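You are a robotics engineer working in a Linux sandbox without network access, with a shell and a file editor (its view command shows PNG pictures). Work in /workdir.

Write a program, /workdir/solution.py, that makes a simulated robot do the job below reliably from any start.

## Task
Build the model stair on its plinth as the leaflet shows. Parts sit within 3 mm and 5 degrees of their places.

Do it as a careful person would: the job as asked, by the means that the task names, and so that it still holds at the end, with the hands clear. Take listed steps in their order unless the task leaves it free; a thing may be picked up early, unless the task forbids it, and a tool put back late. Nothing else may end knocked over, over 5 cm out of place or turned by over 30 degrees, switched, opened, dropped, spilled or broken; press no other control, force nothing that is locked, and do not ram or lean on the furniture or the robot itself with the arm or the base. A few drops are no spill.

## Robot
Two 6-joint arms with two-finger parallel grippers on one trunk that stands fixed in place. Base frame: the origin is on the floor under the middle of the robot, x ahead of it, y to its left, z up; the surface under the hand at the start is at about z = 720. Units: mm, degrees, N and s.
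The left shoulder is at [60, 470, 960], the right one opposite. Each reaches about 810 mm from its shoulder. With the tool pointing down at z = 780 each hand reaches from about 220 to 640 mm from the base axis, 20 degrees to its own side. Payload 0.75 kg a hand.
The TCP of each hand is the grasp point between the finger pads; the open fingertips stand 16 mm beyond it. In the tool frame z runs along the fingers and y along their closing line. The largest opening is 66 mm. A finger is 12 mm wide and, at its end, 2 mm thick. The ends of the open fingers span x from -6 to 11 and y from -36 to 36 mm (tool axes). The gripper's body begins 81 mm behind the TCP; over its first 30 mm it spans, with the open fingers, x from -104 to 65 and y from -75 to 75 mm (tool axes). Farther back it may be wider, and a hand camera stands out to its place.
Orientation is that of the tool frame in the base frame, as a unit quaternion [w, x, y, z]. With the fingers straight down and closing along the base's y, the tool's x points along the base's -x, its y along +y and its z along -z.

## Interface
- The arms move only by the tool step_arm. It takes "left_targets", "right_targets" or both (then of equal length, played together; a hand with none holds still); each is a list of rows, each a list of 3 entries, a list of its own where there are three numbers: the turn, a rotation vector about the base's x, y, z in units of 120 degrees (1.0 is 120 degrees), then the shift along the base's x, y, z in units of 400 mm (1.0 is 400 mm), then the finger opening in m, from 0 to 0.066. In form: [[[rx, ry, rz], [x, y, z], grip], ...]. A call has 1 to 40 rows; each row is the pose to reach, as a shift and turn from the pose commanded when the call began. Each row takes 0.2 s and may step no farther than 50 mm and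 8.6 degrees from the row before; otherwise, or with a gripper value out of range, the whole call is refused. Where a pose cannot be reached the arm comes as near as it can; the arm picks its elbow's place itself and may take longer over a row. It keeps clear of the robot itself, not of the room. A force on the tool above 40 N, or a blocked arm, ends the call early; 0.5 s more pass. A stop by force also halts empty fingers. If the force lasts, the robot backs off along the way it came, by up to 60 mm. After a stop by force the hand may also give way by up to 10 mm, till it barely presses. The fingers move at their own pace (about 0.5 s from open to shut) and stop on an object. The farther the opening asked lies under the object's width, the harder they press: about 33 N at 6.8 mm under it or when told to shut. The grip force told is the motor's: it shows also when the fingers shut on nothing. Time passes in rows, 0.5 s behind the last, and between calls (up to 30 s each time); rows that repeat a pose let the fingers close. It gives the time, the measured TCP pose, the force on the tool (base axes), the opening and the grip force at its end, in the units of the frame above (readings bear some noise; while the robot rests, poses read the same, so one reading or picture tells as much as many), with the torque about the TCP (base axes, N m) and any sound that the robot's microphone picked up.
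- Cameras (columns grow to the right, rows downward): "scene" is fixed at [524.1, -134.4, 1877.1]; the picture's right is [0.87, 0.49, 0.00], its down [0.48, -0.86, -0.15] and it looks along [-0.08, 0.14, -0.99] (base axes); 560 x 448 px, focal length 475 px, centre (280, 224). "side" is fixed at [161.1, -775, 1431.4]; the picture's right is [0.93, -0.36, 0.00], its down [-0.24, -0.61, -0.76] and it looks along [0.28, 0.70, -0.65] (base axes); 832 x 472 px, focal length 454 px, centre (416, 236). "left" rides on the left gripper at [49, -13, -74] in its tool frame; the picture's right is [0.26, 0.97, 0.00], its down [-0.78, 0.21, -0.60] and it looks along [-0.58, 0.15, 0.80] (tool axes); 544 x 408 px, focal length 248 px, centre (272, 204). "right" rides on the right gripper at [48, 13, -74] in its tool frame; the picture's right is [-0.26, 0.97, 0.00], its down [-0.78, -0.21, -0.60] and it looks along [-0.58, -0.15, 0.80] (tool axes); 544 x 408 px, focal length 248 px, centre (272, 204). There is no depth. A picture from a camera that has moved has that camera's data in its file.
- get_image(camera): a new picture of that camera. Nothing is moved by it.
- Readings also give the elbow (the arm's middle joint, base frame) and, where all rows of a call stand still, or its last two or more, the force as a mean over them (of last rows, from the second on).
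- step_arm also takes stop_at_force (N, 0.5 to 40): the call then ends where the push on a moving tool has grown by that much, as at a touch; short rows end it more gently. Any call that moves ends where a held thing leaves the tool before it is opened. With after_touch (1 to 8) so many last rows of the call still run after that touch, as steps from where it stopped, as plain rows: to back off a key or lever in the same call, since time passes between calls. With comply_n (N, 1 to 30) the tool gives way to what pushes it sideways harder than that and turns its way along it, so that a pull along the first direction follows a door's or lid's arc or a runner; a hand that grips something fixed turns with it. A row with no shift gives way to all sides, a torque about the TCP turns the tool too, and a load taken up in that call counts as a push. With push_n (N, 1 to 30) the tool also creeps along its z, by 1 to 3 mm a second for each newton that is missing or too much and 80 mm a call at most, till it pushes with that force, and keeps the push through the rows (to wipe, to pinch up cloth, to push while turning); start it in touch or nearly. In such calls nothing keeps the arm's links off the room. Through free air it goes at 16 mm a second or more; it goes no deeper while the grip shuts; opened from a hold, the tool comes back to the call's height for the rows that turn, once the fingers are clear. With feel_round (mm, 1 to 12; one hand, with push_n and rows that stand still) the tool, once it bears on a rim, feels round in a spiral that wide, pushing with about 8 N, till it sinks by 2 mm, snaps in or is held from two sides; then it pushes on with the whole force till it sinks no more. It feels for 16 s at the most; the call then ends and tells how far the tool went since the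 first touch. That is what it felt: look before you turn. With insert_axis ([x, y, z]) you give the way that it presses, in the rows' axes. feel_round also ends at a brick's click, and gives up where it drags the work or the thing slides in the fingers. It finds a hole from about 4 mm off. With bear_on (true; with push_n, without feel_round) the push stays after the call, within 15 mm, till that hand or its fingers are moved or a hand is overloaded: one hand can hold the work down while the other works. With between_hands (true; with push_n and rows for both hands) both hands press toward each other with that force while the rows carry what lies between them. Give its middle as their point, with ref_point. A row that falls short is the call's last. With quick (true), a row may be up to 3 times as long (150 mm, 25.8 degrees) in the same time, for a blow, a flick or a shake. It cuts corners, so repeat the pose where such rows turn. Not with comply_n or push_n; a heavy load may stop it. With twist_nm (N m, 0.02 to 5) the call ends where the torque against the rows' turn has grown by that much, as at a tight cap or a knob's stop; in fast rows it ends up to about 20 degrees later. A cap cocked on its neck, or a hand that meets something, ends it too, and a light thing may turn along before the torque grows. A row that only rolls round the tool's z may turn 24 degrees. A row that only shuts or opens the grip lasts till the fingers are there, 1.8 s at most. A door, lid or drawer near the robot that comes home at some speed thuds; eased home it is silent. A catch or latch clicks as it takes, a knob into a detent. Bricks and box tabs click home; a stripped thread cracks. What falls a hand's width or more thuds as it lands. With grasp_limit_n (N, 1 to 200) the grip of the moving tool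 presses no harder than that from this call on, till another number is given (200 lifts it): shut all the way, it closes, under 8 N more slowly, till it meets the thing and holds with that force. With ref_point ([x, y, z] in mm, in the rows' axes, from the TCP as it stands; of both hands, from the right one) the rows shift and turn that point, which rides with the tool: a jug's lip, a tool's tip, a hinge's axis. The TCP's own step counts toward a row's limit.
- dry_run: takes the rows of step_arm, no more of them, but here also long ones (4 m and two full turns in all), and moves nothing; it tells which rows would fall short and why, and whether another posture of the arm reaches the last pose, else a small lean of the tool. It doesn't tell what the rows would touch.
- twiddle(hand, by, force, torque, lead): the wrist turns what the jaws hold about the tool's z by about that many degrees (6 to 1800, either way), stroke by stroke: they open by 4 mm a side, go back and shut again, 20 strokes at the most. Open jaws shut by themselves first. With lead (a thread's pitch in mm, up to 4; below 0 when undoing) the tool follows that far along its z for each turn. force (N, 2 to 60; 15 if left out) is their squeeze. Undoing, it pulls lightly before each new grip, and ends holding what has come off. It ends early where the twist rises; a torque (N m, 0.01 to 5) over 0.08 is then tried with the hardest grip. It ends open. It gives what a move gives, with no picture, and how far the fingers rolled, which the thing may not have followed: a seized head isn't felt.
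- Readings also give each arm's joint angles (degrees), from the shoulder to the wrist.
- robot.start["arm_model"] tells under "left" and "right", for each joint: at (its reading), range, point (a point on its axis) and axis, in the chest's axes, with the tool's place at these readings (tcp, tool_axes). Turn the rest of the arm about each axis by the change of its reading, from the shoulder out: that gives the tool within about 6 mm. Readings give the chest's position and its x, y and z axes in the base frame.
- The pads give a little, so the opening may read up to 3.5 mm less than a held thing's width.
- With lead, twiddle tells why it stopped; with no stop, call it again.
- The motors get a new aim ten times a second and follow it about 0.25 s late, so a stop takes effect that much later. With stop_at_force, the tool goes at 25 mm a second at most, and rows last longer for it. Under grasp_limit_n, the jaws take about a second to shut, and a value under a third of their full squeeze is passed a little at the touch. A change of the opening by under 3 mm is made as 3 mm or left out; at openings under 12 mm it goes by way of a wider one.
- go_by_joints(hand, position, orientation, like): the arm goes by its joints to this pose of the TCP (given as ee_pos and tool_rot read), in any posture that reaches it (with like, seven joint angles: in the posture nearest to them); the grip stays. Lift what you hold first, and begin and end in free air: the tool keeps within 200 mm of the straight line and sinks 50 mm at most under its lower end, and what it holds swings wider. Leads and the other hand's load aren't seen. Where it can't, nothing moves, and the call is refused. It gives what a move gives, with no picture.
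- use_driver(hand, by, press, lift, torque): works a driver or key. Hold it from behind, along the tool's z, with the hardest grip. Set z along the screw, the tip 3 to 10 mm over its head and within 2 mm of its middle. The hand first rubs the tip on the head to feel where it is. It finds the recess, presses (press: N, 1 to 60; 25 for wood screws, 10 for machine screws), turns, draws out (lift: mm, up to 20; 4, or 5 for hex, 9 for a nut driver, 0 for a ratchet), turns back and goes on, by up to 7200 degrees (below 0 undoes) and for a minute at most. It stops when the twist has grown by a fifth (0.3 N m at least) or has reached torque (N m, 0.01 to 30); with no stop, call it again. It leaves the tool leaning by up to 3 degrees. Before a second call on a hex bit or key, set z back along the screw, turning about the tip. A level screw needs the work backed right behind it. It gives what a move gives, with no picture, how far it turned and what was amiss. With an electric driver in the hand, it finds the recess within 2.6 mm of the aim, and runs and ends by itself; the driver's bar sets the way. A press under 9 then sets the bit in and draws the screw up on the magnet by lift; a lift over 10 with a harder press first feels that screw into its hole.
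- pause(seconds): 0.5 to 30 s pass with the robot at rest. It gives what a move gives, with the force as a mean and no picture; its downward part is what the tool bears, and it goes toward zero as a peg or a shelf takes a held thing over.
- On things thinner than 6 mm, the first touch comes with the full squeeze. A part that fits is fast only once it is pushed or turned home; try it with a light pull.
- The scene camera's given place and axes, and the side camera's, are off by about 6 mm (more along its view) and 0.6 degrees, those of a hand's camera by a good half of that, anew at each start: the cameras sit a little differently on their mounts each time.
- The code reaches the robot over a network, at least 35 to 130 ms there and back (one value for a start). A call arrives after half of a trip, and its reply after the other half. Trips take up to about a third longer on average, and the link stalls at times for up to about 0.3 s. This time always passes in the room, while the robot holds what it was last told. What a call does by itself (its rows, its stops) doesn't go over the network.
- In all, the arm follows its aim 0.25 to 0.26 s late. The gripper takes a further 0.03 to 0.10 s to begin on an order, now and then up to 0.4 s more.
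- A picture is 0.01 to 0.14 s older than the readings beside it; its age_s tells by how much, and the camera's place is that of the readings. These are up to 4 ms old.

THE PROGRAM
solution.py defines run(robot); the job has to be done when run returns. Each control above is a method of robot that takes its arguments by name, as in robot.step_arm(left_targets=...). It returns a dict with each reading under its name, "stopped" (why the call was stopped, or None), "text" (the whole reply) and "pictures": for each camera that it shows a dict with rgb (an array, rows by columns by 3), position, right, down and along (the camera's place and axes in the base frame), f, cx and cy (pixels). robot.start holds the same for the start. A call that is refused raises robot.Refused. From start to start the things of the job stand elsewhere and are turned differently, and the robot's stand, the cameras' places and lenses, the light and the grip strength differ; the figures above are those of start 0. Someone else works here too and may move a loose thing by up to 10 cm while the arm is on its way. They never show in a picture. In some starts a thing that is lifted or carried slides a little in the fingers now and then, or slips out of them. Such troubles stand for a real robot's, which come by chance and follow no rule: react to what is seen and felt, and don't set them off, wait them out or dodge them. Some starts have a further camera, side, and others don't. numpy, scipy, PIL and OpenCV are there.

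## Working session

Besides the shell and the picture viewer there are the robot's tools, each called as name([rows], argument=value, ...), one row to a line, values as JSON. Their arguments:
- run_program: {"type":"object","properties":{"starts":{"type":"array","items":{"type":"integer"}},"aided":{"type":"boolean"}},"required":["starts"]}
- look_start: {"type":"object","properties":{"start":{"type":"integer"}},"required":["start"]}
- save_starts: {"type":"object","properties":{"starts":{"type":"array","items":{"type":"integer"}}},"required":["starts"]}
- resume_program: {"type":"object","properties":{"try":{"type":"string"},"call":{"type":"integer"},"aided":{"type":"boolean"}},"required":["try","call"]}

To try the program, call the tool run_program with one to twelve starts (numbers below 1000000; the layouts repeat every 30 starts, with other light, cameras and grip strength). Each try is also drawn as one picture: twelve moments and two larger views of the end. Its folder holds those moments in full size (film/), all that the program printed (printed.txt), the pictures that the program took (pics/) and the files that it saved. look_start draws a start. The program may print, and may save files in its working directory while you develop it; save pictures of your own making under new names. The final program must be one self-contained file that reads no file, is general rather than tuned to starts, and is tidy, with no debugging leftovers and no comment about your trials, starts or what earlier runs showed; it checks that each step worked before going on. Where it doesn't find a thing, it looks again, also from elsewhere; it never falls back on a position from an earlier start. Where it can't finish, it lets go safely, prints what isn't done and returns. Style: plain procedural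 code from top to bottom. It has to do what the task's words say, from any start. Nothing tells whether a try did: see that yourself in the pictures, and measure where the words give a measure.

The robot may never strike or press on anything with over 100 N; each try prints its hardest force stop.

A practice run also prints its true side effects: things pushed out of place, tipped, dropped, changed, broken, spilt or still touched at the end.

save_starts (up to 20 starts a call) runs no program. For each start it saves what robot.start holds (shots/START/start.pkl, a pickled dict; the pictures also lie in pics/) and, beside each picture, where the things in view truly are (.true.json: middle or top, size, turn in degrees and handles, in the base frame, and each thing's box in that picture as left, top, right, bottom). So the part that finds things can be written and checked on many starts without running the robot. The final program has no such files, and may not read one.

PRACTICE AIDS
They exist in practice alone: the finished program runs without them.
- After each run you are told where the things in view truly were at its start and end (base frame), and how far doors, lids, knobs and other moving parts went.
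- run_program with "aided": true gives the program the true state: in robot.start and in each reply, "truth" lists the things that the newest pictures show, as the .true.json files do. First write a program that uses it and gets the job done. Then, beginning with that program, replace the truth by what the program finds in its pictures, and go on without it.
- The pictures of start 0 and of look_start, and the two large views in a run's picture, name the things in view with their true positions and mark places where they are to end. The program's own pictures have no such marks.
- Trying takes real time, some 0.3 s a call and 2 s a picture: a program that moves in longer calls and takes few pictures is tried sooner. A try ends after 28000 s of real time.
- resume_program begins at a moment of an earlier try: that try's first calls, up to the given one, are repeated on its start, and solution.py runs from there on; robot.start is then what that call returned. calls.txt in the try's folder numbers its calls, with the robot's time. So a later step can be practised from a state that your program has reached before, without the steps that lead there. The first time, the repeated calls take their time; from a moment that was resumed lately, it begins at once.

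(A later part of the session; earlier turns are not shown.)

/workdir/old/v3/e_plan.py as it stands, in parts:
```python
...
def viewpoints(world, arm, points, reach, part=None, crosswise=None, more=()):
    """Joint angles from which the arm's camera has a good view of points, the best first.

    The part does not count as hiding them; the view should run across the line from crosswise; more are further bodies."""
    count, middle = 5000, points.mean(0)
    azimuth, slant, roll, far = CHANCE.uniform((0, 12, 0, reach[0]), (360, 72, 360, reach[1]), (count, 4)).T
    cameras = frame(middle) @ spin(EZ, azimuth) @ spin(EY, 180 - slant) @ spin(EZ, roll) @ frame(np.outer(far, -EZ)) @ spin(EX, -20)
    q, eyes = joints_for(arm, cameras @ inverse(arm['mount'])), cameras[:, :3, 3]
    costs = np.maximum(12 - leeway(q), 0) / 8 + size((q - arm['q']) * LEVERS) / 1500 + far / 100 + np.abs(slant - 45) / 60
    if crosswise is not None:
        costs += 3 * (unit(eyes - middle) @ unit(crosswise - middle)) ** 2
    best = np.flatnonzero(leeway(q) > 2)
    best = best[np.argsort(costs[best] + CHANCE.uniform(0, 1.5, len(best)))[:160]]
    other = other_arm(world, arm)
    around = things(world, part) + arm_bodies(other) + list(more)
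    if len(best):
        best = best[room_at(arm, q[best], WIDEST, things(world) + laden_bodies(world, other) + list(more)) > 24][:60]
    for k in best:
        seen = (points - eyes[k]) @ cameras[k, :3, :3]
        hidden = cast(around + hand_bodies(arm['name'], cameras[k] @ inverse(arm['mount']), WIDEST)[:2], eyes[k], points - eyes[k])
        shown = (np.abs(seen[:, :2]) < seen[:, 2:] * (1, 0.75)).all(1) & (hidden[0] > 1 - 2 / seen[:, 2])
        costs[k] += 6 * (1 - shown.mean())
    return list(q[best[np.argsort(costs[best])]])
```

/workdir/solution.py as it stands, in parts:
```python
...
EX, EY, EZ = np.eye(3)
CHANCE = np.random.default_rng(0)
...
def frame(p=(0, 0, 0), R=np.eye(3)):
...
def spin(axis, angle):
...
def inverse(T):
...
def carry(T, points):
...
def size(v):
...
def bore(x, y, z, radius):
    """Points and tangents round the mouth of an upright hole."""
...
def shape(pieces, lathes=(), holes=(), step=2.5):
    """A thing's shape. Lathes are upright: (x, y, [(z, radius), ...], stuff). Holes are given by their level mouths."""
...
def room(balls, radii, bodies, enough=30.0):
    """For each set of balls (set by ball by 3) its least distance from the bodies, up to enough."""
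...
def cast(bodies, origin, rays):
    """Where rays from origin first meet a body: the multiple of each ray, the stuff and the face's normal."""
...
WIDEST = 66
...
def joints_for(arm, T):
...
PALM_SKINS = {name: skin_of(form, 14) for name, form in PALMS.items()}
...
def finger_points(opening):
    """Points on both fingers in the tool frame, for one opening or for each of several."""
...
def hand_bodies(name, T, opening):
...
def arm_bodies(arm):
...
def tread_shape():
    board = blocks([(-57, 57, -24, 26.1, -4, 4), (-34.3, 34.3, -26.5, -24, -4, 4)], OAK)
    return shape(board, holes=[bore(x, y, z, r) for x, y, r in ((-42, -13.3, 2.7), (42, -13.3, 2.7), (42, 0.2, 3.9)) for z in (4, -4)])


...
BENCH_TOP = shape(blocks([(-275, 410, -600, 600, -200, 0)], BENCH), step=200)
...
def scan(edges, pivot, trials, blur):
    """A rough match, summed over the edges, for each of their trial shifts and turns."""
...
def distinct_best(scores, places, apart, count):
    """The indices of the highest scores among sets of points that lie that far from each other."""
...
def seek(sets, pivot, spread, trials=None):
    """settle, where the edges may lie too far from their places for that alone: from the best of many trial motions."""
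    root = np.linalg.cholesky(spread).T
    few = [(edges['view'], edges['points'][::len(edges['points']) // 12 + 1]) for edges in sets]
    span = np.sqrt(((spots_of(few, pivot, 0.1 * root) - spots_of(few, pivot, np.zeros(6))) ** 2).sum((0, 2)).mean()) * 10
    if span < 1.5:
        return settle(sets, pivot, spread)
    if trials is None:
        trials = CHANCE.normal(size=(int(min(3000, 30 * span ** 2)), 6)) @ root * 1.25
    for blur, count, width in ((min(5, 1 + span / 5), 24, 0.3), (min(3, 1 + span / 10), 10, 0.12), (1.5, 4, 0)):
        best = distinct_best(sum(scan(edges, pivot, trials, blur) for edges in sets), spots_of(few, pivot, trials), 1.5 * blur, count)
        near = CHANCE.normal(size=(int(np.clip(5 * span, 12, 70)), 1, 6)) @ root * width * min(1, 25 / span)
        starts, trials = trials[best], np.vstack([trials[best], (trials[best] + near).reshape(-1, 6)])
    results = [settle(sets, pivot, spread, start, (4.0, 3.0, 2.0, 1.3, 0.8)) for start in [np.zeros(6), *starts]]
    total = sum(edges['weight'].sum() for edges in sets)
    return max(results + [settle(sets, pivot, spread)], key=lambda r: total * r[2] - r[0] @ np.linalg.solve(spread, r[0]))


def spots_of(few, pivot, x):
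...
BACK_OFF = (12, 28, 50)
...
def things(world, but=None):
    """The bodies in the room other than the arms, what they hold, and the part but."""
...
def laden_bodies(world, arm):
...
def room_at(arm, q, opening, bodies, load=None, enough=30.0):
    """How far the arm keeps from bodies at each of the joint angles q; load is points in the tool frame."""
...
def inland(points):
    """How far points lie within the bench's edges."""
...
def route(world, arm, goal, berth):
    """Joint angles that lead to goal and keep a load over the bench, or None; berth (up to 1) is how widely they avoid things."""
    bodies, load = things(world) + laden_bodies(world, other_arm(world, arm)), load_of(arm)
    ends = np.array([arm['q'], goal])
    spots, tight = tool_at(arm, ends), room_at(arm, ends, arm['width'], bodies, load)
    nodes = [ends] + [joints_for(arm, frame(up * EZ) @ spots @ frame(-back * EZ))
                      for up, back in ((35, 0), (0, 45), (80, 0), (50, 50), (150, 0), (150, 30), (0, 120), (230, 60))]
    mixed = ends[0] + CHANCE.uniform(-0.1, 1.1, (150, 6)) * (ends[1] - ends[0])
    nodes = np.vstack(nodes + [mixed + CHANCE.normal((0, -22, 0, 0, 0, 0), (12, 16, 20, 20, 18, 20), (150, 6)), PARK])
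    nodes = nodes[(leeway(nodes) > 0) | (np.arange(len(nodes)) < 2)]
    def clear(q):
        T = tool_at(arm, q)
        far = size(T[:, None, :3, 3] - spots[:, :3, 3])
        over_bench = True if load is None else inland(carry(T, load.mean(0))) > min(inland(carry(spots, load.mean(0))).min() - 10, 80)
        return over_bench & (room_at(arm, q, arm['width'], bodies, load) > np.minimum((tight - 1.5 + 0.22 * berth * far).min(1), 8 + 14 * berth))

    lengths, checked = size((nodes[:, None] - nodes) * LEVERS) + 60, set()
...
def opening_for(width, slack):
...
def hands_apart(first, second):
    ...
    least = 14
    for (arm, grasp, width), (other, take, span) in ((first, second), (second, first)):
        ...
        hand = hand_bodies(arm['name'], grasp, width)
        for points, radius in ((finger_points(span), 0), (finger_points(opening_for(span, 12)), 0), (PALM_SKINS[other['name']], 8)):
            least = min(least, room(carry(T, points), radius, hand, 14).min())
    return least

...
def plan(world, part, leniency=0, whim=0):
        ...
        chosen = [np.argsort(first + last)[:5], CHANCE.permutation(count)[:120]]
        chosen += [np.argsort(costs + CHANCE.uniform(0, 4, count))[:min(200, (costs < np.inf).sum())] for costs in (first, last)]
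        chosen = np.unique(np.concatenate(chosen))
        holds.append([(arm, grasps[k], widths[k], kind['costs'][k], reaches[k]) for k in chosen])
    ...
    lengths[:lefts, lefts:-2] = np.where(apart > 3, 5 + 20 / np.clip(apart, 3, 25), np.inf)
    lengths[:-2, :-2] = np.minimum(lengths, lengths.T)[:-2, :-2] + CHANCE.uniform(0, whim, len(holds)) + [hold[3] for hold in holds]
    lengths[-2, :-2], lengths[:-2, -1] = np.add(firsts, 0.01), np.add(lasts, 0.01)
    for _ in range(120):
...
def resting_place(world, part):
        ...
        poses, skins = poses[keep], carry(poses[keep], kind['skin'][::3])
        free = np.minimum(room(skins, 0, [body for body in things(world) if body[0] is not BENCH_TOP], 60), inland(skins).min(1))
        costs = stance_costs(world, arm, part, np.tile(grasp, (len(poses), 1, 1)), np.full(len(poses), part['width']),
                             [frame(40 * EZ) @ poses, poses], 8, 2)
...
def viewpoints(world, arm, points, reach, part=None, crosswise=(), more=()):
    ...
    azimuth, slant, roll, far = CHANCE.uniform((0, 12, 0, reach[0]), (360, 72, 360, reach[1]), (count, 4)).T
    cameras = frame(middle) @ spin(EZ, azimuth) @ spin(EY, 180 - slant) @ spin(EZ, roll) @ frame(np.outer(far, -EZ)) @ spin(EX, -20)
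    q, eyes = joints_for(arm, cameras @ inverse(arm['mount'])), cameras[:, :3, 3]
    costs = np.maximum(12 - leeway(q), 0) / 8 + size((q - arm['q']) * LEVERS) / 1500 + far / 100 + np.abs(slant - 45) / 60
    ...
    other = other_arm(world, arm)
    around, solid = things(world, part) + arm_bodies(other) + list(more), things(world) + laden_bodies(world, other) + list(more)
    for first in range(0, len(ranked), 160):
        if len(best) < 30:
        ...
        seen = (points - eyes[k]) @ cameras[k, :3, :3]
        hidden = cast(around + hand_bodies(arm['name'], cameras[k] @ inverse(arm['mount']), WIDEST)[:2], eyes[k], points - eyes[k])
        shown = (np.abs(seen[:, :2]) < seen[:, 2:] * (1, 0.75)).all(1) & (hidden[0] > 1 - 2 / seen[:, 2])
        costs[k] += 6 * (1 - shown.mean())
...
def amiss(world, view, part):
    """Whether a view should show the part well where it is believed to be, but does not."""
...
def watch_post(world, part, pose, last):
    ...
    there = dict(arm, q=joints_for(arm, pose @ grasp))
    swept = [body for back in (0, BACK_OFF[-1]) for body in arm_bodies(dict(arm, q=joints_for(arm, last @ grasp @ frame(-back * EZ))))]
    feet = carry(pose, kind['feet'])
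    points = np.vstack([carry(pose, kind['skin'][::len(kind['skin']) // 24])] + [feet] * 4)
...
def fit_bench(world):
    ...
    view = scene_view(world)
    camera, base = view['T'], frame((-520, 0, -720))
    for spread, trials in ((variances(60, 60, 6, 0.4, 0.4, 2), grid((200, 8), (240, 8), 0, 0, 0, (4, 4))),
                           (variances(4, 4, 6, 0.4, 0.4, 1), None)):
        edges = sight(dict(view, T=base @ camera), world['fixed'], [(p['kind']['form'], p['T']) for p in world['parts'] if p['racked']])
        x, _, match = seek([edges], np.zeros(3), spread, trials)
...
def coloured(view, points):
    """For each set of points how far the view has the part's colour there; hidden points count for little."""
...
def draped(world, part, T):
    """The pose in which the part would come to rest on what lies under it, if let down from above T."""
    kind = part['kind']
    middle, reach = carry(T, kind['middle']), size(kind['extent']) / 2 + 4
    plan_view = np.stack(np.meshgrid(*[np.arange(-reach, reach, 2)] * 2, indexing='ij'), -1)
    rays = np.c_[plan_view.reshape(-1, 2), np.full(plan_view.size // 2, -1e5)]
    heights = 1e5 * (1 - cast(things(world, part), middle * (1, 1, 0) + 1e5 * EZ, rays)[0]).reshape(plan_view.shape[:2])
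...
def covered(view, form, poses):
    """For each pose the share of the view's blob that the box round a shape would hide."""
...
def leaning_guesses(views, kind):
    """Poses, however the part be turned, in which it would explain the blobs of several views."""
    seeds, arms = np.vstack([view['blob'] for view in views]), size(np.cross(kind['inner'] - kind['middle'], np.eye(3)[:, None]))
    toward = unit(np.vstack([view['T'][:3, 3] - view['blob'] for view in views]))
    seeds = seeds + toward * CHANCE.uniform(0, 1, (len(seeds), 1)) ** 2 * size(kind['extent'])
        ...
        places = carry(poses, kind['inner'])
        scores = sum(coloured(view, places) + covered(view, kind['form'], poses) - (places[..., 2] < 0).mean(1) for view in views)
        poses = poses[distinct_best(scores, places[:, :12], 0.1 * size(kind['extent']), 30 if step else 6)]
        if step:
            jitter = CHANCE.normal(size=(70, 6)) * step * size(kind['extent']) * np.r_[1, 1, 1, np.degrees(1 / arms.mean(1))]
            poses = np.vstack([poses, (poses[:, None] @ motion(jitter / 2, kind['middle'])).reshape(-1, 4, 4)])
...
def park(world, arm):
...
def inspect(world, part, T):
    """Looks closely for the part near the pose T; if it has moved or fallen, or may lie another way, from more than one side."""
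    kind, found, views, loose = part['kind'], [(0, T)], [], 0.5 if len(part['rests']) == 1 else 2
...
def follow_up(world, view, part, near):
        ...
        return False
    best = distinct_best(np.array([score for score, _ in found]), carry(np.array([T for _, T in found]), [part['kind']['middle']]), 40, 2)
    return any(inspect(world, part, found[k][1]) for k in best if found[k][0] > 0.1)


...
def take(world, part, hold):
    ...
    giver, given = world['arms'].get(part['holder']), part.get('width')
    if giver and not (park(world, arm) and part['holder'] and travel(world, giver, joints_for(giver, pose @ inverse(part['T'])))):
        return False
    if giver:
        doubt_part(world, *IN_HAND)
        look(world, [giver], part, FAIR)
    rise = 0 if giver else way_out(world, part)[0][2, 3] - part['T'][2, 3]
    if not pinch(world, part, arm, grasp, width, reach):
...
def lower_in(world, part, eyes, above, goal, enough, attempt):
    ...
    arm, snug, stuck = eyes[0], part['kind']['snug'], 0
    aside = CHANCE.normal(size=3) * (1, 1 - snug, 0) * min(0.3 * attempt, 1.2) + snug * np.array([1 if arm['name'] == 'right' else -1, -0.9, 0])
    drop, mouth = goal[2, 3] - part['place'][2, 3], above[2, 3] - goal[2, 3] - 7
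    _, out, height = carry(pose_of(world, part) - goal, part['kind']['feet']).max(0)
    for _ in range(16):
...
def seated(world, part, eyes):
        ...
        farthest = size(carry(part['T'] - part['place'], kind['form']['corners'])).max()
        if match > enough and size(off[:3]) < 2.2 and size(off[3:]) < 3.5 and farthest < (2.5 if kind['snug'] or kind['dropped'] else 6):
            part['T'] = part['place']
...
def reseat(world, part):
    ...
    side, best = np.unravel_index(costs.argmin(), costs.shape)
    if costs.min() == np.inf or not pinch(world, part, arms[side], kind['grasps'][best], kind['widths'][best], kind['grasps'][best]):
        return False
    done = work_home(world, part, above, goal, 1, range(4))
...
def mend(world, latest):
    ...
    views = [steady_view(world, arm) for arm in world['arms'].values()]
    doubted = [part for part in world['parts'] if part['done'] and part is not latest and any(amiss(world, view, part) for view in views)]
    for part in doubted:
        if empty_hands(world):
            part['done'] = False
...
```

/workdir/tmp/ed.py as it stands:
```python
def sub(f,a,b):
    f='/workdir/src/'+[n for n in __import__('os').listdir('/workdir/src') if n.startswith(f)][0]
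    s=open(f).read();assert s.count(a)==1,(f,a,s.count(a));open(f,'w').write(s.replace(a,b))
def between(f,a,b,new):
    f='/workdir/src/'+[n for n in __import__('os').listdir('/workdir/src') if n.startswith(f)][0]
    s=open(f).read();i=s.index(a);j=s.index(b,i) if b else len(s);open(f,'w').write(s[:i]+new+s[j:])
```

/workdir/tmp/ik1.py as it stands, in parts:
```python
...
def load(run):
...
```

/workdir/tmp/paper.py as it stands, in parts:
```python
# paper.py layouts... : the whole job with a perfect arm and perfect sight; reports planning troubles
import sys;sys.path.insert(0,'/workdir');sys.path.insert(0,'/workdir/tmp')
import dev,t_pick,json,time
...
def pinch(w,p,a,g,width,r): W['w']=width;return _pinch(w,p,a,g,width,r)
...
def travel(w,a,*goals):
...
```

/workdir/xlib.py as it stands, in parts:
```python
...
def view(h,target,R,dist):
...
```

```bash
cd /workdir; cat > tmp/e.py <<'EOF'
import sys; sys.path.insert(0,'/workdir/tmp')
from ed import *
sub('c','''    return shape(board, holes=[bore(x, y, z, r) for x, y, r in ((-42, -13.3, 2.7), (42, -13.3, 2.7), (42, 0.2, 3.9)) for z in (4, -4)])
''','''    holes = ((-42, -13.3, 2.7), (42, -13.3, 2.7), (42, 0.2, 3.9))
    return shape(board, holes=[bore(x, y, z, radius) for x, y, radius in holes for z in (4, -4)])
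''')
sub('d','''        best = distinct_best(sum(scan(edges, pivot, trials, blur) for edges in sets), spots_of(few, pivot, trials), 1.5 * blur, count)
''','''        scores = sum(scan(edges, pivot, trials, blur) for edges in sets)
        best = distinct_best(scores, spots_of(few, pivot, trials), 1.5 * blur, count)
''')
sub('e','''"""Joint angles that lead to goal and keep a load over the bench, or None; berth (up to 1) is how widely they avoid things."""''',
'''"""Joint angles that lead to goal and keep a load over the bench, or None; berth (up to 1) keeps them off things."""''')
sub('e','''        over_bench = True if load is None else inland(carry(T, load.mean(0))) > min(inland(carry(spots, load.mean(0))).min() - 10, 80)
        return over_bench & (room_at(arm, q, arm['width'], bodies, load) > np.minimum((tight - 1.5 + 0.22 * berth * far).min(1), 8 + 14 * berth))
''','''        free = room_at(arm, q, arm['width'], bodies, load) > np.minimum((tight - 1.5 + 0.22 * berth * far).min(1), 8 + 14 * berth)
        if load is None:
            return free
        return free & (inland(carry(T, load.mean(0))) > min(inland(carry(spots, load.mean(0))).min() - 10, 80))
''')
sub('e','''        free = room_at(arm, q, arm['width'], bodies, load) > np.minimum((tight - 1.5 + 0.22 * berth * far).min(1), 8 + 14 * berth)
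''','''        needed = np.minimum((tight - 1.5 + 0.22 * berth * far).min(1), 8 + 14 * berth)
        free = room_at(arm, q, arm['width'], bodies, load) > needed
''')
sub('e','''        for points, radius in ((finger_points(span), 0), (finger_points(opening_for(span, 12)), 0), (PALM_SKINS[other['name']], 8)):
''','''        fingers = np.vstack([finger_points(span), finger_points(opening_for(span, 12))])
        for points, radius in ((fingers, 0), (PALM_SKINS[other['name']], 8)):
''')
sub('e','''        chosen += [np.argsort(costs + CHANCE.uniform(0, 4, count))[:min(200, (costs < np.inf).sum())] for costs in (first, last)]
''','''        for costs in (first, last):
            chosen.append(np.argsort(costs + CHANCE.uniform(0, 4, count))[:min(200, (costs < np.inf).sum())])
''')
sub('e','''    lengths[:-2, :-2] = np.minimum(lengths, lengths.T)[:-2, :-2] + CHANCE.uniform(0, whim, len(holds)) + [hold[3] for hold in holds]
''','''    lengths = np.minimum(lengths, lengths.T)
    lengths[:-2, :-2] += CHANCE.uniform(0, whim, len(holds)) + [hold[3] for hold in holds]
''')
sub('e','''        free = np.minimum(room(skins, 0, [body for body in things(world) if body[0] is not BENCH_TOP], 60), inland(skins).min(1))
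''','''        on_bench = [body for body in things(world) if body[0] is not BENCH_TOP]
        free = np.minimum(room(skins, 0, on_bench, 60), inland(skins).min(1))
''')
sub('e','''    cameras = frame(middle) @ spin(EZ, azimuth) @ spin(EY, 180 - slant) @ spin(EZ, roll) @ frame(np.outer(far, -EZ)) @ spin(EX, -20)
''','''    bearings = spin(EZ, azimuth) @ spin(EY, 180 - slant) @ spin(EZ, roll)
    cameras = frame(middle) @ bearings @ frame(np.outer(far, -EZ)) @ spin(EX, -20)
''')
sub('e','''    around, solid = things(world, part) + arm_bodies(other) + list(more), things(world) + laden_bodies(world, other) + list(more)
''','''    around = things(world, part) + arm_bodies(other) + list(more)
    solid = things(world) + laden_bodies(world, other) + list(more)
''')
sub('e','''        hidden = cast(around + hand_bodies(arm['name'], cameras[k] @ inverse(arm['mount']), WIDEST)[:2], eyes[k], points - eyes[k])
''','''        fingers = hand_bodies(arm['name'], cameras[k] @ inverse(arm['mount']), WIDEST)[:2]
        hidden = cast(around + fingers, eyes[k], points - eyes[k])
''')
sub('f','''    swept = [body for back in (0, BACK_OFF[-1]) for body in arm_bodies(dict(arm, q=joints_for(arm, last @ grasp @ frame(-back * EZ))))]
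''','''    leaving = [joints_for(arm, last @ grasp @ frame(-back * EZ)) for back in (0, BACK_OFF[-1])]
    swept = [body for q in leaving for body in arm_bodies(dict(arm, q=q))]
''')
sub('f','''    camera, base = view['T'], frame((-520, 0, -720))
''','''    camera, base = view['T'], frame((-520, 0, -720))
    racked = [(part['kind']['form'], part['T']) for part in world['parts'] if part['racked']]
''')
sub('f',"world['fixed'], [(p['kind']['form'], p['T']) for p in world['parts'] if p['racked']])","world['fixed'], racked)")
sub('f','''    seeds, arms = np.vstack([view['blob'] for view in views]), size(np.cross(kind['inner'] - kind['middle'], np.eye(3)[:, None]))
''','''    seeds = np.vstack([view['blob'] for view in views])
    levers = size(np.cross(kind['inner'] - kind['middle'], np.eye(3)[:, None])).mean(1)
''')
sub('f',"np.degrees(1 / arms.mean(1))","np.degrees(1 / levers)")
sub('f','''        scores = sum(coloured(view, places) + covered(view, kind['form'], poses) - (places[..., 2] < 0).mean(1) for view in views)
''','''        sunk = (places[..., 2] < 0).mean(1)
        scores = sum(coloured(view, places) + covered(view, kind['form'], poses) - sunk for view in views)
''')
sub('g','''"""Looks closely for the part near the pose T; if it has moved or fallen, or may lie another way, from more than one side."""''',
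'''"""Looks closely for the part near the pose T; from several sides if it has moved or fallen, or may lie another way."""''')
sub('g','''    best = distinct_best(np.array([score for score, _ in found]), carry(np.array([T for _, T in found]), [part['kind']['middle']]), 40, 2)
    return any(inspect(world, part, found[k][1]) for k in best if found[k][0] > 0.1)
''','''    scores, poses = map(np.array, zip(*found))
    best = distinct_best(scores, carry(poses, [part['kind']['middle']]), 40, 2)
    return any(inspect(world, part, poses[k]) for k in best if scores[k] > 0.1)
''')
sub('g','''    if giver and not (park(world, arm) and part['holder'] and travel(world, giver, joints_for(giver, pose @ inverse(part['T'])))):
        return False
    if giver:
''','''    if giver:
        if not (park(world, arm) and part['holder'] and travel(world, giver, joints_for(giver, pose @ inverse(part['T'])))):
            return False
''')
sub('g','''    aside = CHANCE.normal(size=3) * (1, 1 - snug, 0) * min(0.3 * attempt, 1.2) + snug * np.array([1 if arm['name'] == 'right' else -1, -0.9, 0])
''','''    aside = CHANCE.normal(size=3) * (1, 1 - snug, 0) * min(0.3 * attempt, 1.2)
    aside += snug * np.array([1 if arm['name'] == 'right' else -1, -0.9, 0])
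''')
sub('g','''    kind = part['kind']
    for enough in (0.5, 0.45, 0.35):
''','''    kind = part['kind']
    corner_play = 2.5 if kind['snug'] or kind['dropped'] else 6
    for enough in (0.5, 0.45, 0.35):
''')
sub('g',"farthest < (2.5 if kind['snug'] or kind['dropped'] else 6):","farthest < corner_play:")
sub('g','''    if costs.min() == np.inf or not pinch(world, part, arms[side], kind['grasps'][best], kind['widths'][best], kind['grasps'][best]):
''','''    grasp = kind['grasps'][best]
    if costs.min() == np.inf or not pinch(world, part, arms[side], grasp, kind['widths'][best], grasp):
''')
sub('g','''    doubted = [part for part in world['parts'] if part['done'] and part is not latest and any(amiss(world, view, part) for view in views)]
    for part in doubted:
''','''    earlier = [part for part in world['parts'] if part['done'] and part is not latest]
    for part in [part for part in earlier if any(amiss(world, view, part) for view in views)]:
''')
EOF
python3 tmp/e.py; python3 build.py final;  awk 'length>128' solution.py;  awk 'length>120' solution.py | wc -l; python3 -m pyflakes solution.py 2>&1 | head; python3 build.py; OMP_NUM_THREADS=1 python3 tmp/paper.py 16
```

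```text
1965 lines
51
python3.13: No module named pyflakes
2104 lines
16 [-515.   51.] 67s ps 0 | bs 2 | r1 1 | r2 2 | r3 7/1 | r4 7/1 | t1 4 | t2 6 | t3 10/1 | t4 9/1 | sp 7/1 | tp 0 | s1 2 | s2 1 | s3 1 | s4 1 | h 5
```

run_program(starts=[45,46,48,93,35,70,44,54])

```text
start 45: the program ran to its end; ended at 1904 s after 1122 calls; force stops 0; side effects: none; picture: runs/041_start45/film.png
truly, at the start (base frame, mm): plain string middle [465.0, -410.0, 790.0], turned -90.0 degrees; bored string middle [525.0, -410.0, 790.0], turned -90.0 degrees; riser middle [465.0, 222.0, 739.0], turned -90.0 degrees; tread middle [302.0, 292.0, 732.0], turned -90.0 degrees; spindle middle [355.0, -335.0, 786.0], turned -90.0 degrees; riser middle [465.0, 184.0, 739.0], turned -90.0 degrees; tread middle [307.0, 200.0, 732.0], turned -86.0 degrees; spindle middle [355.0, -375.0, 786.0], turned -90.0 degrees; riser middle [465.0, 146.0, 739.0], turned -90.0 degrees; tread middle [304.0, 116.0, 732.0], turned -86.0 degrees; spindle middle [355.0, -415.0, 786.0], turned -90.0 degrees; riser middle [465.0, 108.0, 739.0], turned -90.0 degrees; tread middle [302.0, 40.0, 732.0], turned -90.0 degrees; spindle middle [355.0, -455.0, 786.0], turned -90.0 degrees; handrail middle [345.0, -161.0, 728.0], turned -95.0 degrees; short newel post middle [307.0, -530.0, 804.0], turned -90.0 degrees
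truly, at the end (base frame, mm): plain string middle [423.0, -101.0, 797.0], turned -90.0 degrees; bored string middle [507.0, -101.0, 796.0], turned -90.0 degrees; riser middle [464.0, -151.0, 839.0], turned 90.0 degrees; tread middle [465.0, -121.0, 828.0], turned -90.0 degrees; spindle middle [507.0, -33.0, 814.0], turned 93.0 degrees; riser middle [465.0, -107.0, 809.0], turned 90.0 degrees; tread middle [465.0, -165.0, 858.0], turned -90.0 degrees; spindle middle [507.0, -77.0, 844.0], turned 111.0 degrees; riser middle [465.0, -63.0, 779.0], turned 90.0 degrees; tread middle [466.0, -32.0, 768.0], turned -90.0 degrees; spindle middle [507.0, -121.0, 874.0], turned 11.0 degrees; riser middle [465.0, -19.0, 749.0], turned -90.0 degrees; tread middle [465.0, -77.0, 798.0], turned -90.0 degrees; spindle middle [507.0, -165.0, 904.0], turned -8.0 degrees; handrail middle [507.0, -99.0, 923.0], turned -90.0 degrees; short newel post middle [507.0, 8.0, 804.0], turned -90.0 degrees
The stair is built.

start 46: the program ran to its end; ended at 1606 s after 860 calls; force stops 0; side effects: none; picture: runs/041_start46/film.png
truly, at the start (base frame, mm): plain string middle [515.0, -360.0, 790.0], turned -90.0 degrees; bored string middle [575.0, -360.0, 790.0], turned -90.0 degrees; riser middle [515.0, 272.0, 739.0], turned -90.0 degrees; tread middle [356.0, 336.0, 732.0], turned -85.0 degrees; spindle middle [405.0, -285.0, 786.0], turned -90.0 degrees; riser middle [515.0, 234.0, 739.0], turned -90.0 degrees; tread middle [354.0, 251.0, 732.0], turned -81.0 degrees; spindle middle [405.0, -325.0, 786.0], turned -90.0 degrees; riser middle [515.0, 196.0, 739.0], turned -90.0 degrees; tread middle [345.0, 168.0, 732.0], turned -92.0 degrees;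 spindle middle [405.0, -365.0, 786.0], turned -90.0 degrees; riser middle [515.0, 158.0, 739.0], turned -90.0 degrees; tread middle [352.0, 90.0, 732.0], turned -90.0 degrees; spindle middle [405.0, -405.0, 786.0], turned -90.0 degrees; handrail middle [404.0, -98.0, 728.0], turned -93.0 degrees; short newel post middle [357.0, -480.0, 804.0], turned -90.0 degrees
truly, at the end (base frame, mm): plain string middle [473.0, -51.0, 797.0], turned -90.0 degrees; bored string middle [557.0, -51.0, 796.0], turned -90.0 degrees; riser middle [515.0, -101.0, 839.0], turned 90.0 degrees; tread middle [515.0, -71.0, 828.0], turned -90.0 degrees; spindle middle [557.0, 18.0, 814.0], turned 9.0 degrees; riser middle [515.0, -57.0, 809.0], turned 90.0 degrees; tread middle [515.0, 18.0, 768.0], turned -90.0 degrees; spindle middle [557.0, -27.0, 844.0], turned 30.0 degrees; riser middle [515.0, -13.0, 779.0], turned -90.0 degrees; tread middle [515.0, -114.0, 858.0], turned -90.0 degrees; spindle middle [557.0, -70.0, 874.0], turned 30.0 degrees; riser middle [515.0, 31.0, 749.0], turned -90.0 degrees; tread middle [515.0, -27.0, 798.0], turned -90.0 degrees; spindle middle [557.0, -114.0, 904.0], turned 11.0 degrees; handrail middle [557.0, -49.0, 923.0], turned -90.0 degrees; short newel post middle [557.0, 58.0, 804.0], turned -90.0 degrees
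The stair is built.

start 48: the program ran to its end; ended at 1954 s after 1058 calls; force stops 0; side effects: none; picture: runs/041_start48/film.png
truly, at the start (base frame, mm): plain string middle [565.0, -260.0, 790.0], turned -90.0 degrees; bored string middle [625.0, -260.0, 790.0], turned -90.0 degrees; riser middle [565.0, 372.0, 739.0], turned -90.0 degrees; tread middle [396.0, 427.0, 732.0], turned -89.0 degrees; spindle middle [455.0, -185.0, 786.0], turned -90.0 degrees; riser middle [565.0, 334.0, 739.0], turned -90.0 degrees; tread middle [391.0, 348.0, 732.0], turned -88.0 degrees; spindle middle [455.0, -225.0, 786.0], turned -90.0 degrees; riser middle [565.0, 296.0, 739.0], turned -90.0 degrees; tread middle [413.0, 264.0, 732.0], turned -91.0 degrees; spindle middle [455.0, -265.0, 786.0], turned -90.0 degrees; riser middle [565.0, 258.0, 739.0], turned -90.0 degrees; tread middle [402.0, 190.0, 732.0], turned -90.0 degrees; spindle middle [455.0, -305.0, 786.0], turned -90.0 degrees; handrail middle [574.0, -142.0, 728.0], turned -1.0 degrees; short newel post middle [407.0, -380.0, 804.0], turned -90.0 degrees
truly, at the end (base frame, mm): plain string middle [523.0, 49.0, 796.0], turned -90.0 degrees; bored string middle [607.0, 49.0, 796.0], turned -90.0 degrees; riser middle [565.0, -1.0, 839.0], turned -90.0 degrees; tread middle [565.0, 29.0, 828.0], turned -90.0 degrees; spindle middle [607.0, 117.0, 814.0], turned 149.0 degrees; riser middle [565.0, 43.0, 809.0], turned -90.0 degrees; tread middle [565.0, -15.0, 858.0], turned -90.0 degrees; spindle middle [607.0, 73.0, 844.0], turned -27.0 degrees; riser middle [565.0, 87.0, 779.0], turned -90.0 degrees; tread middle [566.0, 73.0, 798.0], turned -91.0 degrees; spindle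 middle [607.0, 29.0, 874.0], turned -10.0 degrees; riser middle [565.0, 131.0, 749.0], turned -90.0 degrees; tread middle [565.0, 117.0, 768.0], turned -90.0 degrees; spindle middle [607.0, -15.0, 904.0], turned -11.0 degrees; handrail middle [607.0, 51.0, 923.0], turned -90.0 degrees; short newel post middle [607.0, 158.0, 804.0], turned 91.0 degrees
The stair is built.

start 93: the program ran to its end; ended at 2007 s after 1036 calls; force stops 0; side effects: none; picture: runs/041_start93/film.png
truly, at the start (base frame, mm): plain string middle [615.0, -310.0, 790.0], turned -90.0 degrees; bored string middle [675.0, -310.0, 790.0], turned -90.0 degrees; riser middle [615.0, 322.0, 739.0], turned -90.0 degrees; tread middle [454.0, 394.0, 732.0], turned -85.0 degrees; spindle middle [505.0, -235.0, 786.0], turned -90.0 degrees; riser middle [615.0, 284.0, 739.0], turned -90.0 degrees; tread middle [448.0, 303.0, 732.0], turned -86.0 degrees; spindle middle [505.0, -275.0, 786.0], turned -90.0 degrees; riser middle [615.0, 246.0, 739.0], turned -90.0 degrees; tread middle [439.0, 216.0, 732.0], turned -93.0 degrees; spindle middle [505.0, -315.0, 786.0], turned -90.0 degrees; riser middle [615.0, 208.0, 739.0], turned -90.0 degrees; tread middle [467.0, 137.0, 732.0], turned -90.0 degrees; spindle middle [505.0, -355.0, 786.0], turned -90.0 degrees; handrail middle [528.0, -52.0, 728.0], turned -89.0 degrees; short newel post middle [457.0, -430.0, 804.0], turned -90.0 degrees
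truly, at the end (base frame, mm): plain string middle [573.0, -1.0, 797.0], turned -90.0 degrees; bored string middle [657.0, -1.0, 796.0], turned -90.0 degrees; riser middle [615.0, -51.0, 839.0], turned 90.0 degrees; tread middle [615.0, -64.0, 858.0], turned -91.0 degrees; spindle middle [657.0, 67.0, 814.0], turned 52.0 degrees; riser middle [615.0, -7.0, 809.0], turned 90.0 degrees; tread middle [615.0, -21.0, 828.0], turned -90.0 degrees; spindle middle [657.0, 23.0, 844.0], turned 130.0 degrees; riser middle [615.0, 37.0, 779.0], turned -90.0 degrees; tread middle [615.0, 23.0, 798.0], turned -90.0 degrees; spindle middle [657.0, -20.0, 874.0], turned -10.0 degrees; riser middle [615.0, 81.0, 749.0], turned -90.0 degrees; tread middle [616.0, 67.0, 768.0], turned -90.0 degrees; spindle middle [657.0, -65.0, 904.0], turned -10.0 degrees; handrail middle [657.0, 1.0, 923.0], turned -90.0 degrees; short newel post middle [657.0, 108.0, 804.0], turned -90.0 degrees
The stair is built.

start 35: the program ran to its end; ended at 1776 s after 930 calls; force stops 0; side effects: none; picture: runs/041_start35/film.png
truly, at the start (base frame, mm): plain string middle [465.0, -410.0, 790.0], turned -90.0 degrees; bored string middle [525.0, -410.0, 790.0], turned -90.0 degrees; riser middle [465.0, 222.0, 739.0], turned -90.0 degrees; tread middle [299.0, 290.0, 732.0], turned -93.0 degrees; spindle middle [355.0, -335.0, 786.0], turned -90.0 degrees; riser middle [465.0, 184.0, 739.0], turned -90.0 degrees; tread middle [292.0, 198.0, 732.0], turned -95.0 degrees; spindle middle [355.0, -375.0, 786.0], turned -90.0 degrees; riser middle [465.0, 146.0, 739.0], turned -90.0 degrees; tread middle [289.0, 121.0, 732.0], turned -90.0 degrees; spindle middle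 [355.0, -415.0, 786.0], turned -90.0 degrees; riser middle [465.0, 108.0, 739.0], turned -90.0 degrees; tread middle [307.0, 52.0, 732.0], turned -91.0 degrees; spindle middle [355.0, -455.0, 786.0], turned -90.0 degrees; handrail middle [312.0, -189.0, 728.0], turned -91.0 degrees; short newel post middle [307.0, -530.0, 804.0], turned -90.0 degrees
truly, at the end (base frame, mm): plain string middle [423.0, -101.0, 796.0], turned -90.0 degrees; bored string middle [507.0, -101.0, 796.0], turned -90.0 degrees; riser middle [465.0, -151.0, 839.0], turned 90.0 degrees; tread middle [465.0, -33.0, 768.0], turned -90.0 degrees; spindle middle [507.0, -33.0, 814.0], turned 91.0 degrees; riser middle [465.0, -107.0, 809.0], turned 90.0 degrees; tread middle [466.0, -165.0, 858.0], turned -91.0 degrees; spindle middle [507.0, -77.0, 844.0], turned 91.0 degrees; riser middle [465.0, -64.0, 779.0], turned -90.0 degrees; tread middle [465.0, -121.0, 828.0], turned -90.0 degrees; spindle middle [507.0, -121.0, 874.0], turned 11.0 degrees; riser middle [465.0, -19.0, 749.0], turned -90.0 degrees; tread middle [465.0, -77.0, 798.0], turned -90.0 degrees; spindle middle [507.0, -165.0, 904.0], turned -9.0 degrees; handrail middle [507.0, -99.0, 923.0], turned -90.0 degrees; short newel post middle [507.0, 8.0, 804.0], turned 90.0 degrees
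The stair is built.

start 70: the program ran to its end; ended at 1986 s after 991 calls; force stops 0; side effects: none; picture: runs/041_start70/film.png
truly, at the start (base frame, mm): plain string middle [565.0, -360.0, 790.0], turned -90.0 degrees; bored string middle [625.0, -360.0, 790.0], turned -90.0 degrees; riser middle [565.0, 272.0, 739.0], turned -90.0 degrees; tread middle [388.0, 333.0, 732.0], turned -90.0 degrees; spindle middle [455.0, -285.0, 786.0], turned -90.0 degrees; riser middle [565.0, 234.0, 739.0], turned -90.0 degrees; tread middle [404.0, 259.0, 732.0], turned -95.0 degrees; spindle middle [455.0, -325.0, 786.0], turned -90.0 degrees; riser middle [565.0, 196.0, 739.0], turned -90.0 degrees; tread middle [395.0, 180.0, 732.0], turned -87.0 degrees; spindle middle [455.0, -365.0, 786.0], turned -90.0 degrees; riser middle [565.0, 158.0, 739.0], turned -90.0 degrees; tread middle [393.0, 95.0, 732.0], turned -90.0 degrees; spindle middle [455.0, -405.0, 786.0], turned -90.0 degrees; handrail middle [512.0, -361.0, 728.0], turned 88.0 degrees; short newel post middle [407.0, -480.0, 804.0], turned -90.0 degrees
truly, at the end (base frame, mm): plain string middle [524.0, -51.0, 797.0], turned -90.0 degrees; bored string middle [607.0, -51.0, 796.0], turned -90.0 degrees; riser middle [565.0, -101.0, 839.0], turned 90.0 degrees; tread middle [565.0, -115.0, 858.0], turned -90.0 degrees; spindle middle [607.0, 17.0, 814.0], turned 9.0 degrees; riser middle [565.0, -57.0, 809.0], turned 90.0 degrees; tread middle [566.0, -27.0, 798.0], turned -90.0 degrees; spindle middle [607.0, -27.0, 844.0], turned -70.0 degrees; riser middle [565.0, -13.0, 779.0], turned -90.0 degrees; tread middle [565.0, 17.0, 768.0], turned -90.0 degrees; spindle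 middle [607.0, -71.0, 874.0], turned 10.0 degrees; riser middle [565.0, 31.0, 749.0], turned -90.0 degrees; tread middle [565.0, -71.0, 828.0], turned -90.0 degrees; spindle middle [607.0, -115.0, 904.0], turned -9.0 degrees; handrail middle [607.0, -49.0, 923.0], turned -90.0 degrees; short newel post middle [607.0, 58.0, 804.0], turned 90.0 degrees
Not done: upper cap

start 44: the program ran to its end; ended at 1872 s after 1007 calls; force stops 0; side effects: none; picture: runs/041_start44/film.png
truly, at the start (base frame, mm): plain string middle [565.0, -260.0, 790.0], turned -90.0 degrees; bored string middle [625.0, -260.0, 790.0], turned -90.0 degrees; riser middle [565.0, 372.0, 739.0], turned -90.0 degrees; tread middle [399.0, 444.0, 732.0], turned -97.0 degrees; spindle middle [455.0, -185.0, 786.0], turned -90.0 degrees; riser middle [565.0, 334.0, 739.0], turned -90.0 degrees; tread middle [399.0, 347.0, 732.0], turned -90.0 degrees; spindle middle [455.0, -225.0, 786.0], turned -90.0 degrees; riser middle [565.0, 296.0, 739.0], turned -90.0 degrees; tread middle [407.0, 272.0, 732.0], turned -93.0 degrees; spindle middle [455.0, -265.0, 786.0], turned -90.0 degrees; riser middle [565.0, 258.0, 739.0], turned -90.0 degrees; tread middle [402.0, 190.0, 732.0], turned -90.0 degrees; spindle middle [455.0, -305.0, 786.0], turned -90.0 degrees; handrail middle [416.0, -7.0, 728.0], turned -98.0 degrees; short newel post middle [407.0, -380.0, 804.0], turned -90.0 degrees
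truly, at the end (base frame, mm): plain string middle [523.0, 49.0, 797.0], turned -90.0 degrees; bored string middle [607.0, 49.0, 796.0], turned -90.0 degrees; riser middle [565.0, -1.0, 839.0], turned -90.0 degrees; tread middle [565.0, -15.0, 858.0], turned -90.0 degrees; spindle middle [607.0, 117.0, 814.0], turned 112.0 degrees; riser middle [565.0, 43.0, 809.0], turned -90.0 degrees; tread middle [565.0, 29.0, 828.0], turned -90.0 degrees; spindle middle [607.0, 73.0, 844.0], turned -7.0 degrees; riser middle [565.0, 87.0, 779.0], turned -90.0 degrees; tread middle [565.0, 73.0, 798.0], turned -91.0 degrees; spindle middle [607.0, 29.0, 874.0], turned -11.0 degrees; riser middle [565.0, 131.0, 749.0], turned -90.0 degrees; tread middle [565.0, 117.0, 768.0], turned -90.0 degrees; spindle middle [606.0, -15.0, 904.0], turned -11.0 degrees; handrail middle [607.0, 51.0, 923.0], turned -90.0 degrees; short newel post middle [607.0, 158.0, 804.0], turned 90.0 degrees
The stair is built.

start 54: the program ran to its end; ended at 1719 s after 949 calls; force stops 0; side effects: none; picture: runs/041_start54/film.png
truly, at the start (base frame, mm): plain string middle [465.0, -210.0, 790.0], turned -90.0 degrees; bored string middle [525.0, -210.0, 790.0], turned -90.0 degrees; riser middle [465.0, 422.0, 739.0], turned -90.0 degrees; tread middle [303.0, 491.0, 732.0], turned -99.0 degrees; spindle middle [355.0, -135.0, 786.0], turned -90.0 degrees; riser middle [465.0, 384.0, 739.0], turned -90.0 degrees; tread middle [302.0, 409.0, 732.0], turned -90.0 degrees; spindle middle [355.0, -175.0, 786.0], turned -90.0 degrees; riser middle [465.0, 346.0, 739.0], turned -90.0 degrees; tread middle [302.0, 326.0, 732.0], turned -91.0 degrees; spindle middle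 [355.0, -215.0, 786.0], turned -90.0 degrees; riser middle [465.0, 308.0, 739.0], turned -90.0 degrees; tread middle [303.0, 246.0, 732.0], turned -97.0 degrees; spindle middle [355.0, -255.0, 786.0], turned -90.0 degrees; handrail middle [608.0, 30.0, 728.0], turned 81.0 degrees; short newel post middle [307.0, -330.0, 804.0], turned -90.0 degrees
truly, at the end (base frame, mm): plain string middle [423.0, 99.0, 797.0], turned -90.0 degrees; bored string middle [507.0, 99.0, 796.0], turned -90.0 degrees; riser middle [465.0, 49.0, 839.0], turned -90.0 degrees; tread middle [465.0, 35.0, 858.0], turned -90.0 degrees; spindle middle [507.0, 167.0, 814.0], turned -12.0 degrees; riser middle [465.0, 93.0, 809.0], turned -90.0 degrees; tread middle [466.0, 123.0, 798.0], turned -90.0 degrees; spindle middle [507.0, 123.0, 844.0], turned -30.0 degrees; riser middle [465.0, 137.0, 779.0], turned -90.0 degrees; tread middle [465.0, 79.0, 828.0], turned -90.0 degrees; spindle middle [507.0, 79.0, 874.0], turned 9.0 degrees; riser middle [465.0, 181.0, 749.0], turned -90.0 degrees; tread middle [466.0, 168.0, 768.0], turned -90.0 degrees; spindle middle [507.0, 36.0, 904.0], turned -11.0 degrees; handrail middle [507.0, 101.0, 923.0], turned -90.0 degrees; short newel post middle [507.0, 208.0, 804.0], turned -90.0 degrees
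The stair is built.
```

```bash
cd /workdir && python3 sm.py 041 && ls && ls runs 2>/dev/null | tail -20
```

```text
041_start35 [930 1776|1228] FINISHED []
    survey 24/0/0 | ps 38/3/2 | bs 34/2/2 | r1 47/6/2 | r2 40/4/2 | r3 75/7/3 | r4 64/5/3 | t1 59/5/3 | t2 60/4/3 | t3 51/2/3 | t4 92/5/5.... | sp 39/2/2 | tp 37/3/2 | s1 39/3/2 | s2 37/3/2 | s3 36/3/2 | s4 42/4/2 | h 46/5/2 | lc 34/1/2 | uc 36/1/2
041_start44 [1007 1872|1261] FINISHED []
    survey 28/0/0 | ps 53/3/3 | bs 85/3/5 | r1 61/9/2 | r2 40/4/2 | r3 42/4/2 | r4 50/5/2 | t1 38/3/2 | t2 40/4/2 | t3 71/2/4LFs | t4 59/4/3 | sp 57/3/3 | tp 40/3/2 | s1 64/4/3 | s2 59/3/3 | s3 37/3/2 | s4 40/3/2 | h 53/7/2 | lc 52/1/3 | uc 38/1/2
041_start45 [1122 1904|1354] FINISHED []
    survey 24/0/0 | ps 33/2/2 | bs 35/2/2 | r1 63/7/2 | r2 60/4/3 | r3 62/5/3 | r4 65/5/3 | t1 68/7/3 | t2 91/12/3 | t3 63/5/3 | t4 87/10/3 | sp 90/11/2 | tp 48/5/2 | s1 48/6/2 | s2 53/5/2 | s3 40/3/2 | s4 44/4/2 | h 57/8/2 | lc 50/3/2 | uc 41/2/2
041_start46 [860 1606|1142] FINISHED []
    survey 25/0/0 | ps 32/2/2 | bs 40/4/2 | r1 43/4/2 | r2 47/6/2 | r3 62/4/3 | r4 62/4/3 | t1 33/1/2 | t2 34/1/2 | t3 51/1/3 | t4 47/1/3 | sp 53/3/3 | tp 37/3/2 | s1 40/4/2 | s2 35/3/2 | s3 35/3/2 | s4 41/5/2 | h 66/9/2 | lc 39/2/2 | uc 38/2/2
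041_start48 [1058 1954|1312] FINISHED []
    survey 26/0/0 | ps 55/3/3 | bs 59/2/3 | r1 46/6/2 | r2 41/4/2 | r3 38/4/2 | r4 41/4/2 | t1 38/2/2 | t2 40/3/2 | t3 61/4/3 | t4 127/21/3 | sp 60/3/3 | tp 80/9/2 | s1 55/3/3 | s2 55/3/3 | s3 37/3/2 | s4 37/3/2 | h 87/9/3 | lc 37/2/2 | uc 38/1/2
041_start54 [949 1719|1245] FINISHED []
    survey 25/0/0 | ps 51/4/2 | bs 54/3/3 | r1 42/5/2 | r2 40/4/2 | r3 41/4/2 | r4 47/6/2 | t1 47/5/2 | t2 89/7/4 | t3 48/1/3 | t4 61/4/3 | sp 54/3/3 | tp 36/3/2 | s1 39/3/2 | s2 38/3/2 | s3 37/3/2 | s4 40/4/2 | h 68/6/3 | lc 50/2/3s | uc 42/2/2
041_start70 [991 1986|1269] FINISHED ['upper cap']
    survey 35/0/0EEEE | ps 37/2/2 | bs 46/3/2 | r1 73/9/2 | r2 38/3/2 | r3 67/6/3 | r4 77/7/3 | t1 32/1/2 | t2 57/3/3 | t3 62/5/3 | t4 63/5/3 | sp 58/4/3 | tp 44/3/2 | s1 34/2/2 | s2 40/3/2 | s3 39/3/2 | s4 38/4/2 | h 86/6/4 | lc 34/1/2 | uc 31/0/3swwwwww
041_start93 [1036 2007|1222] FINISHED []
    survey 26/0/0 | ps 34/2/2 | bs 74/2/4 | r1 47/5/2 | r2 46/6/2 | r3 51/2/3 | r4 62/5/3 | t1 34/1/2 | t2 36/2/2 | t3 61/2/3 | t4 61/3/3 | sp 52/2/3 | tp 76/3/4 | s1 56/4/3 | s2 58/3/3 | s3 44/3/2.. | s4 39/3/2 | h 76/7/3 | lc 59/2/3 | uc 44/2/2
__pycache__
ba.py
build.py
dev.py
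devhook.py
f.sh
geo.py
lg.sh
mont.py
old
olddev.py
pics
plot.py
r.sh
runs
sh.py
shots
shw.py
sm.py
solution.py
src
start0
tmp
vw.py
x.txt
xlib.py
038_start21
038_start22
039_start23
039_start25
039_start27
039_start28
040_start27
040_start51
040_start52
040_start53
040_start55
040_start58
041_start35
041_start44
041_start45
041_start46
041_start48
041_start54
041_start70
041_start93
```

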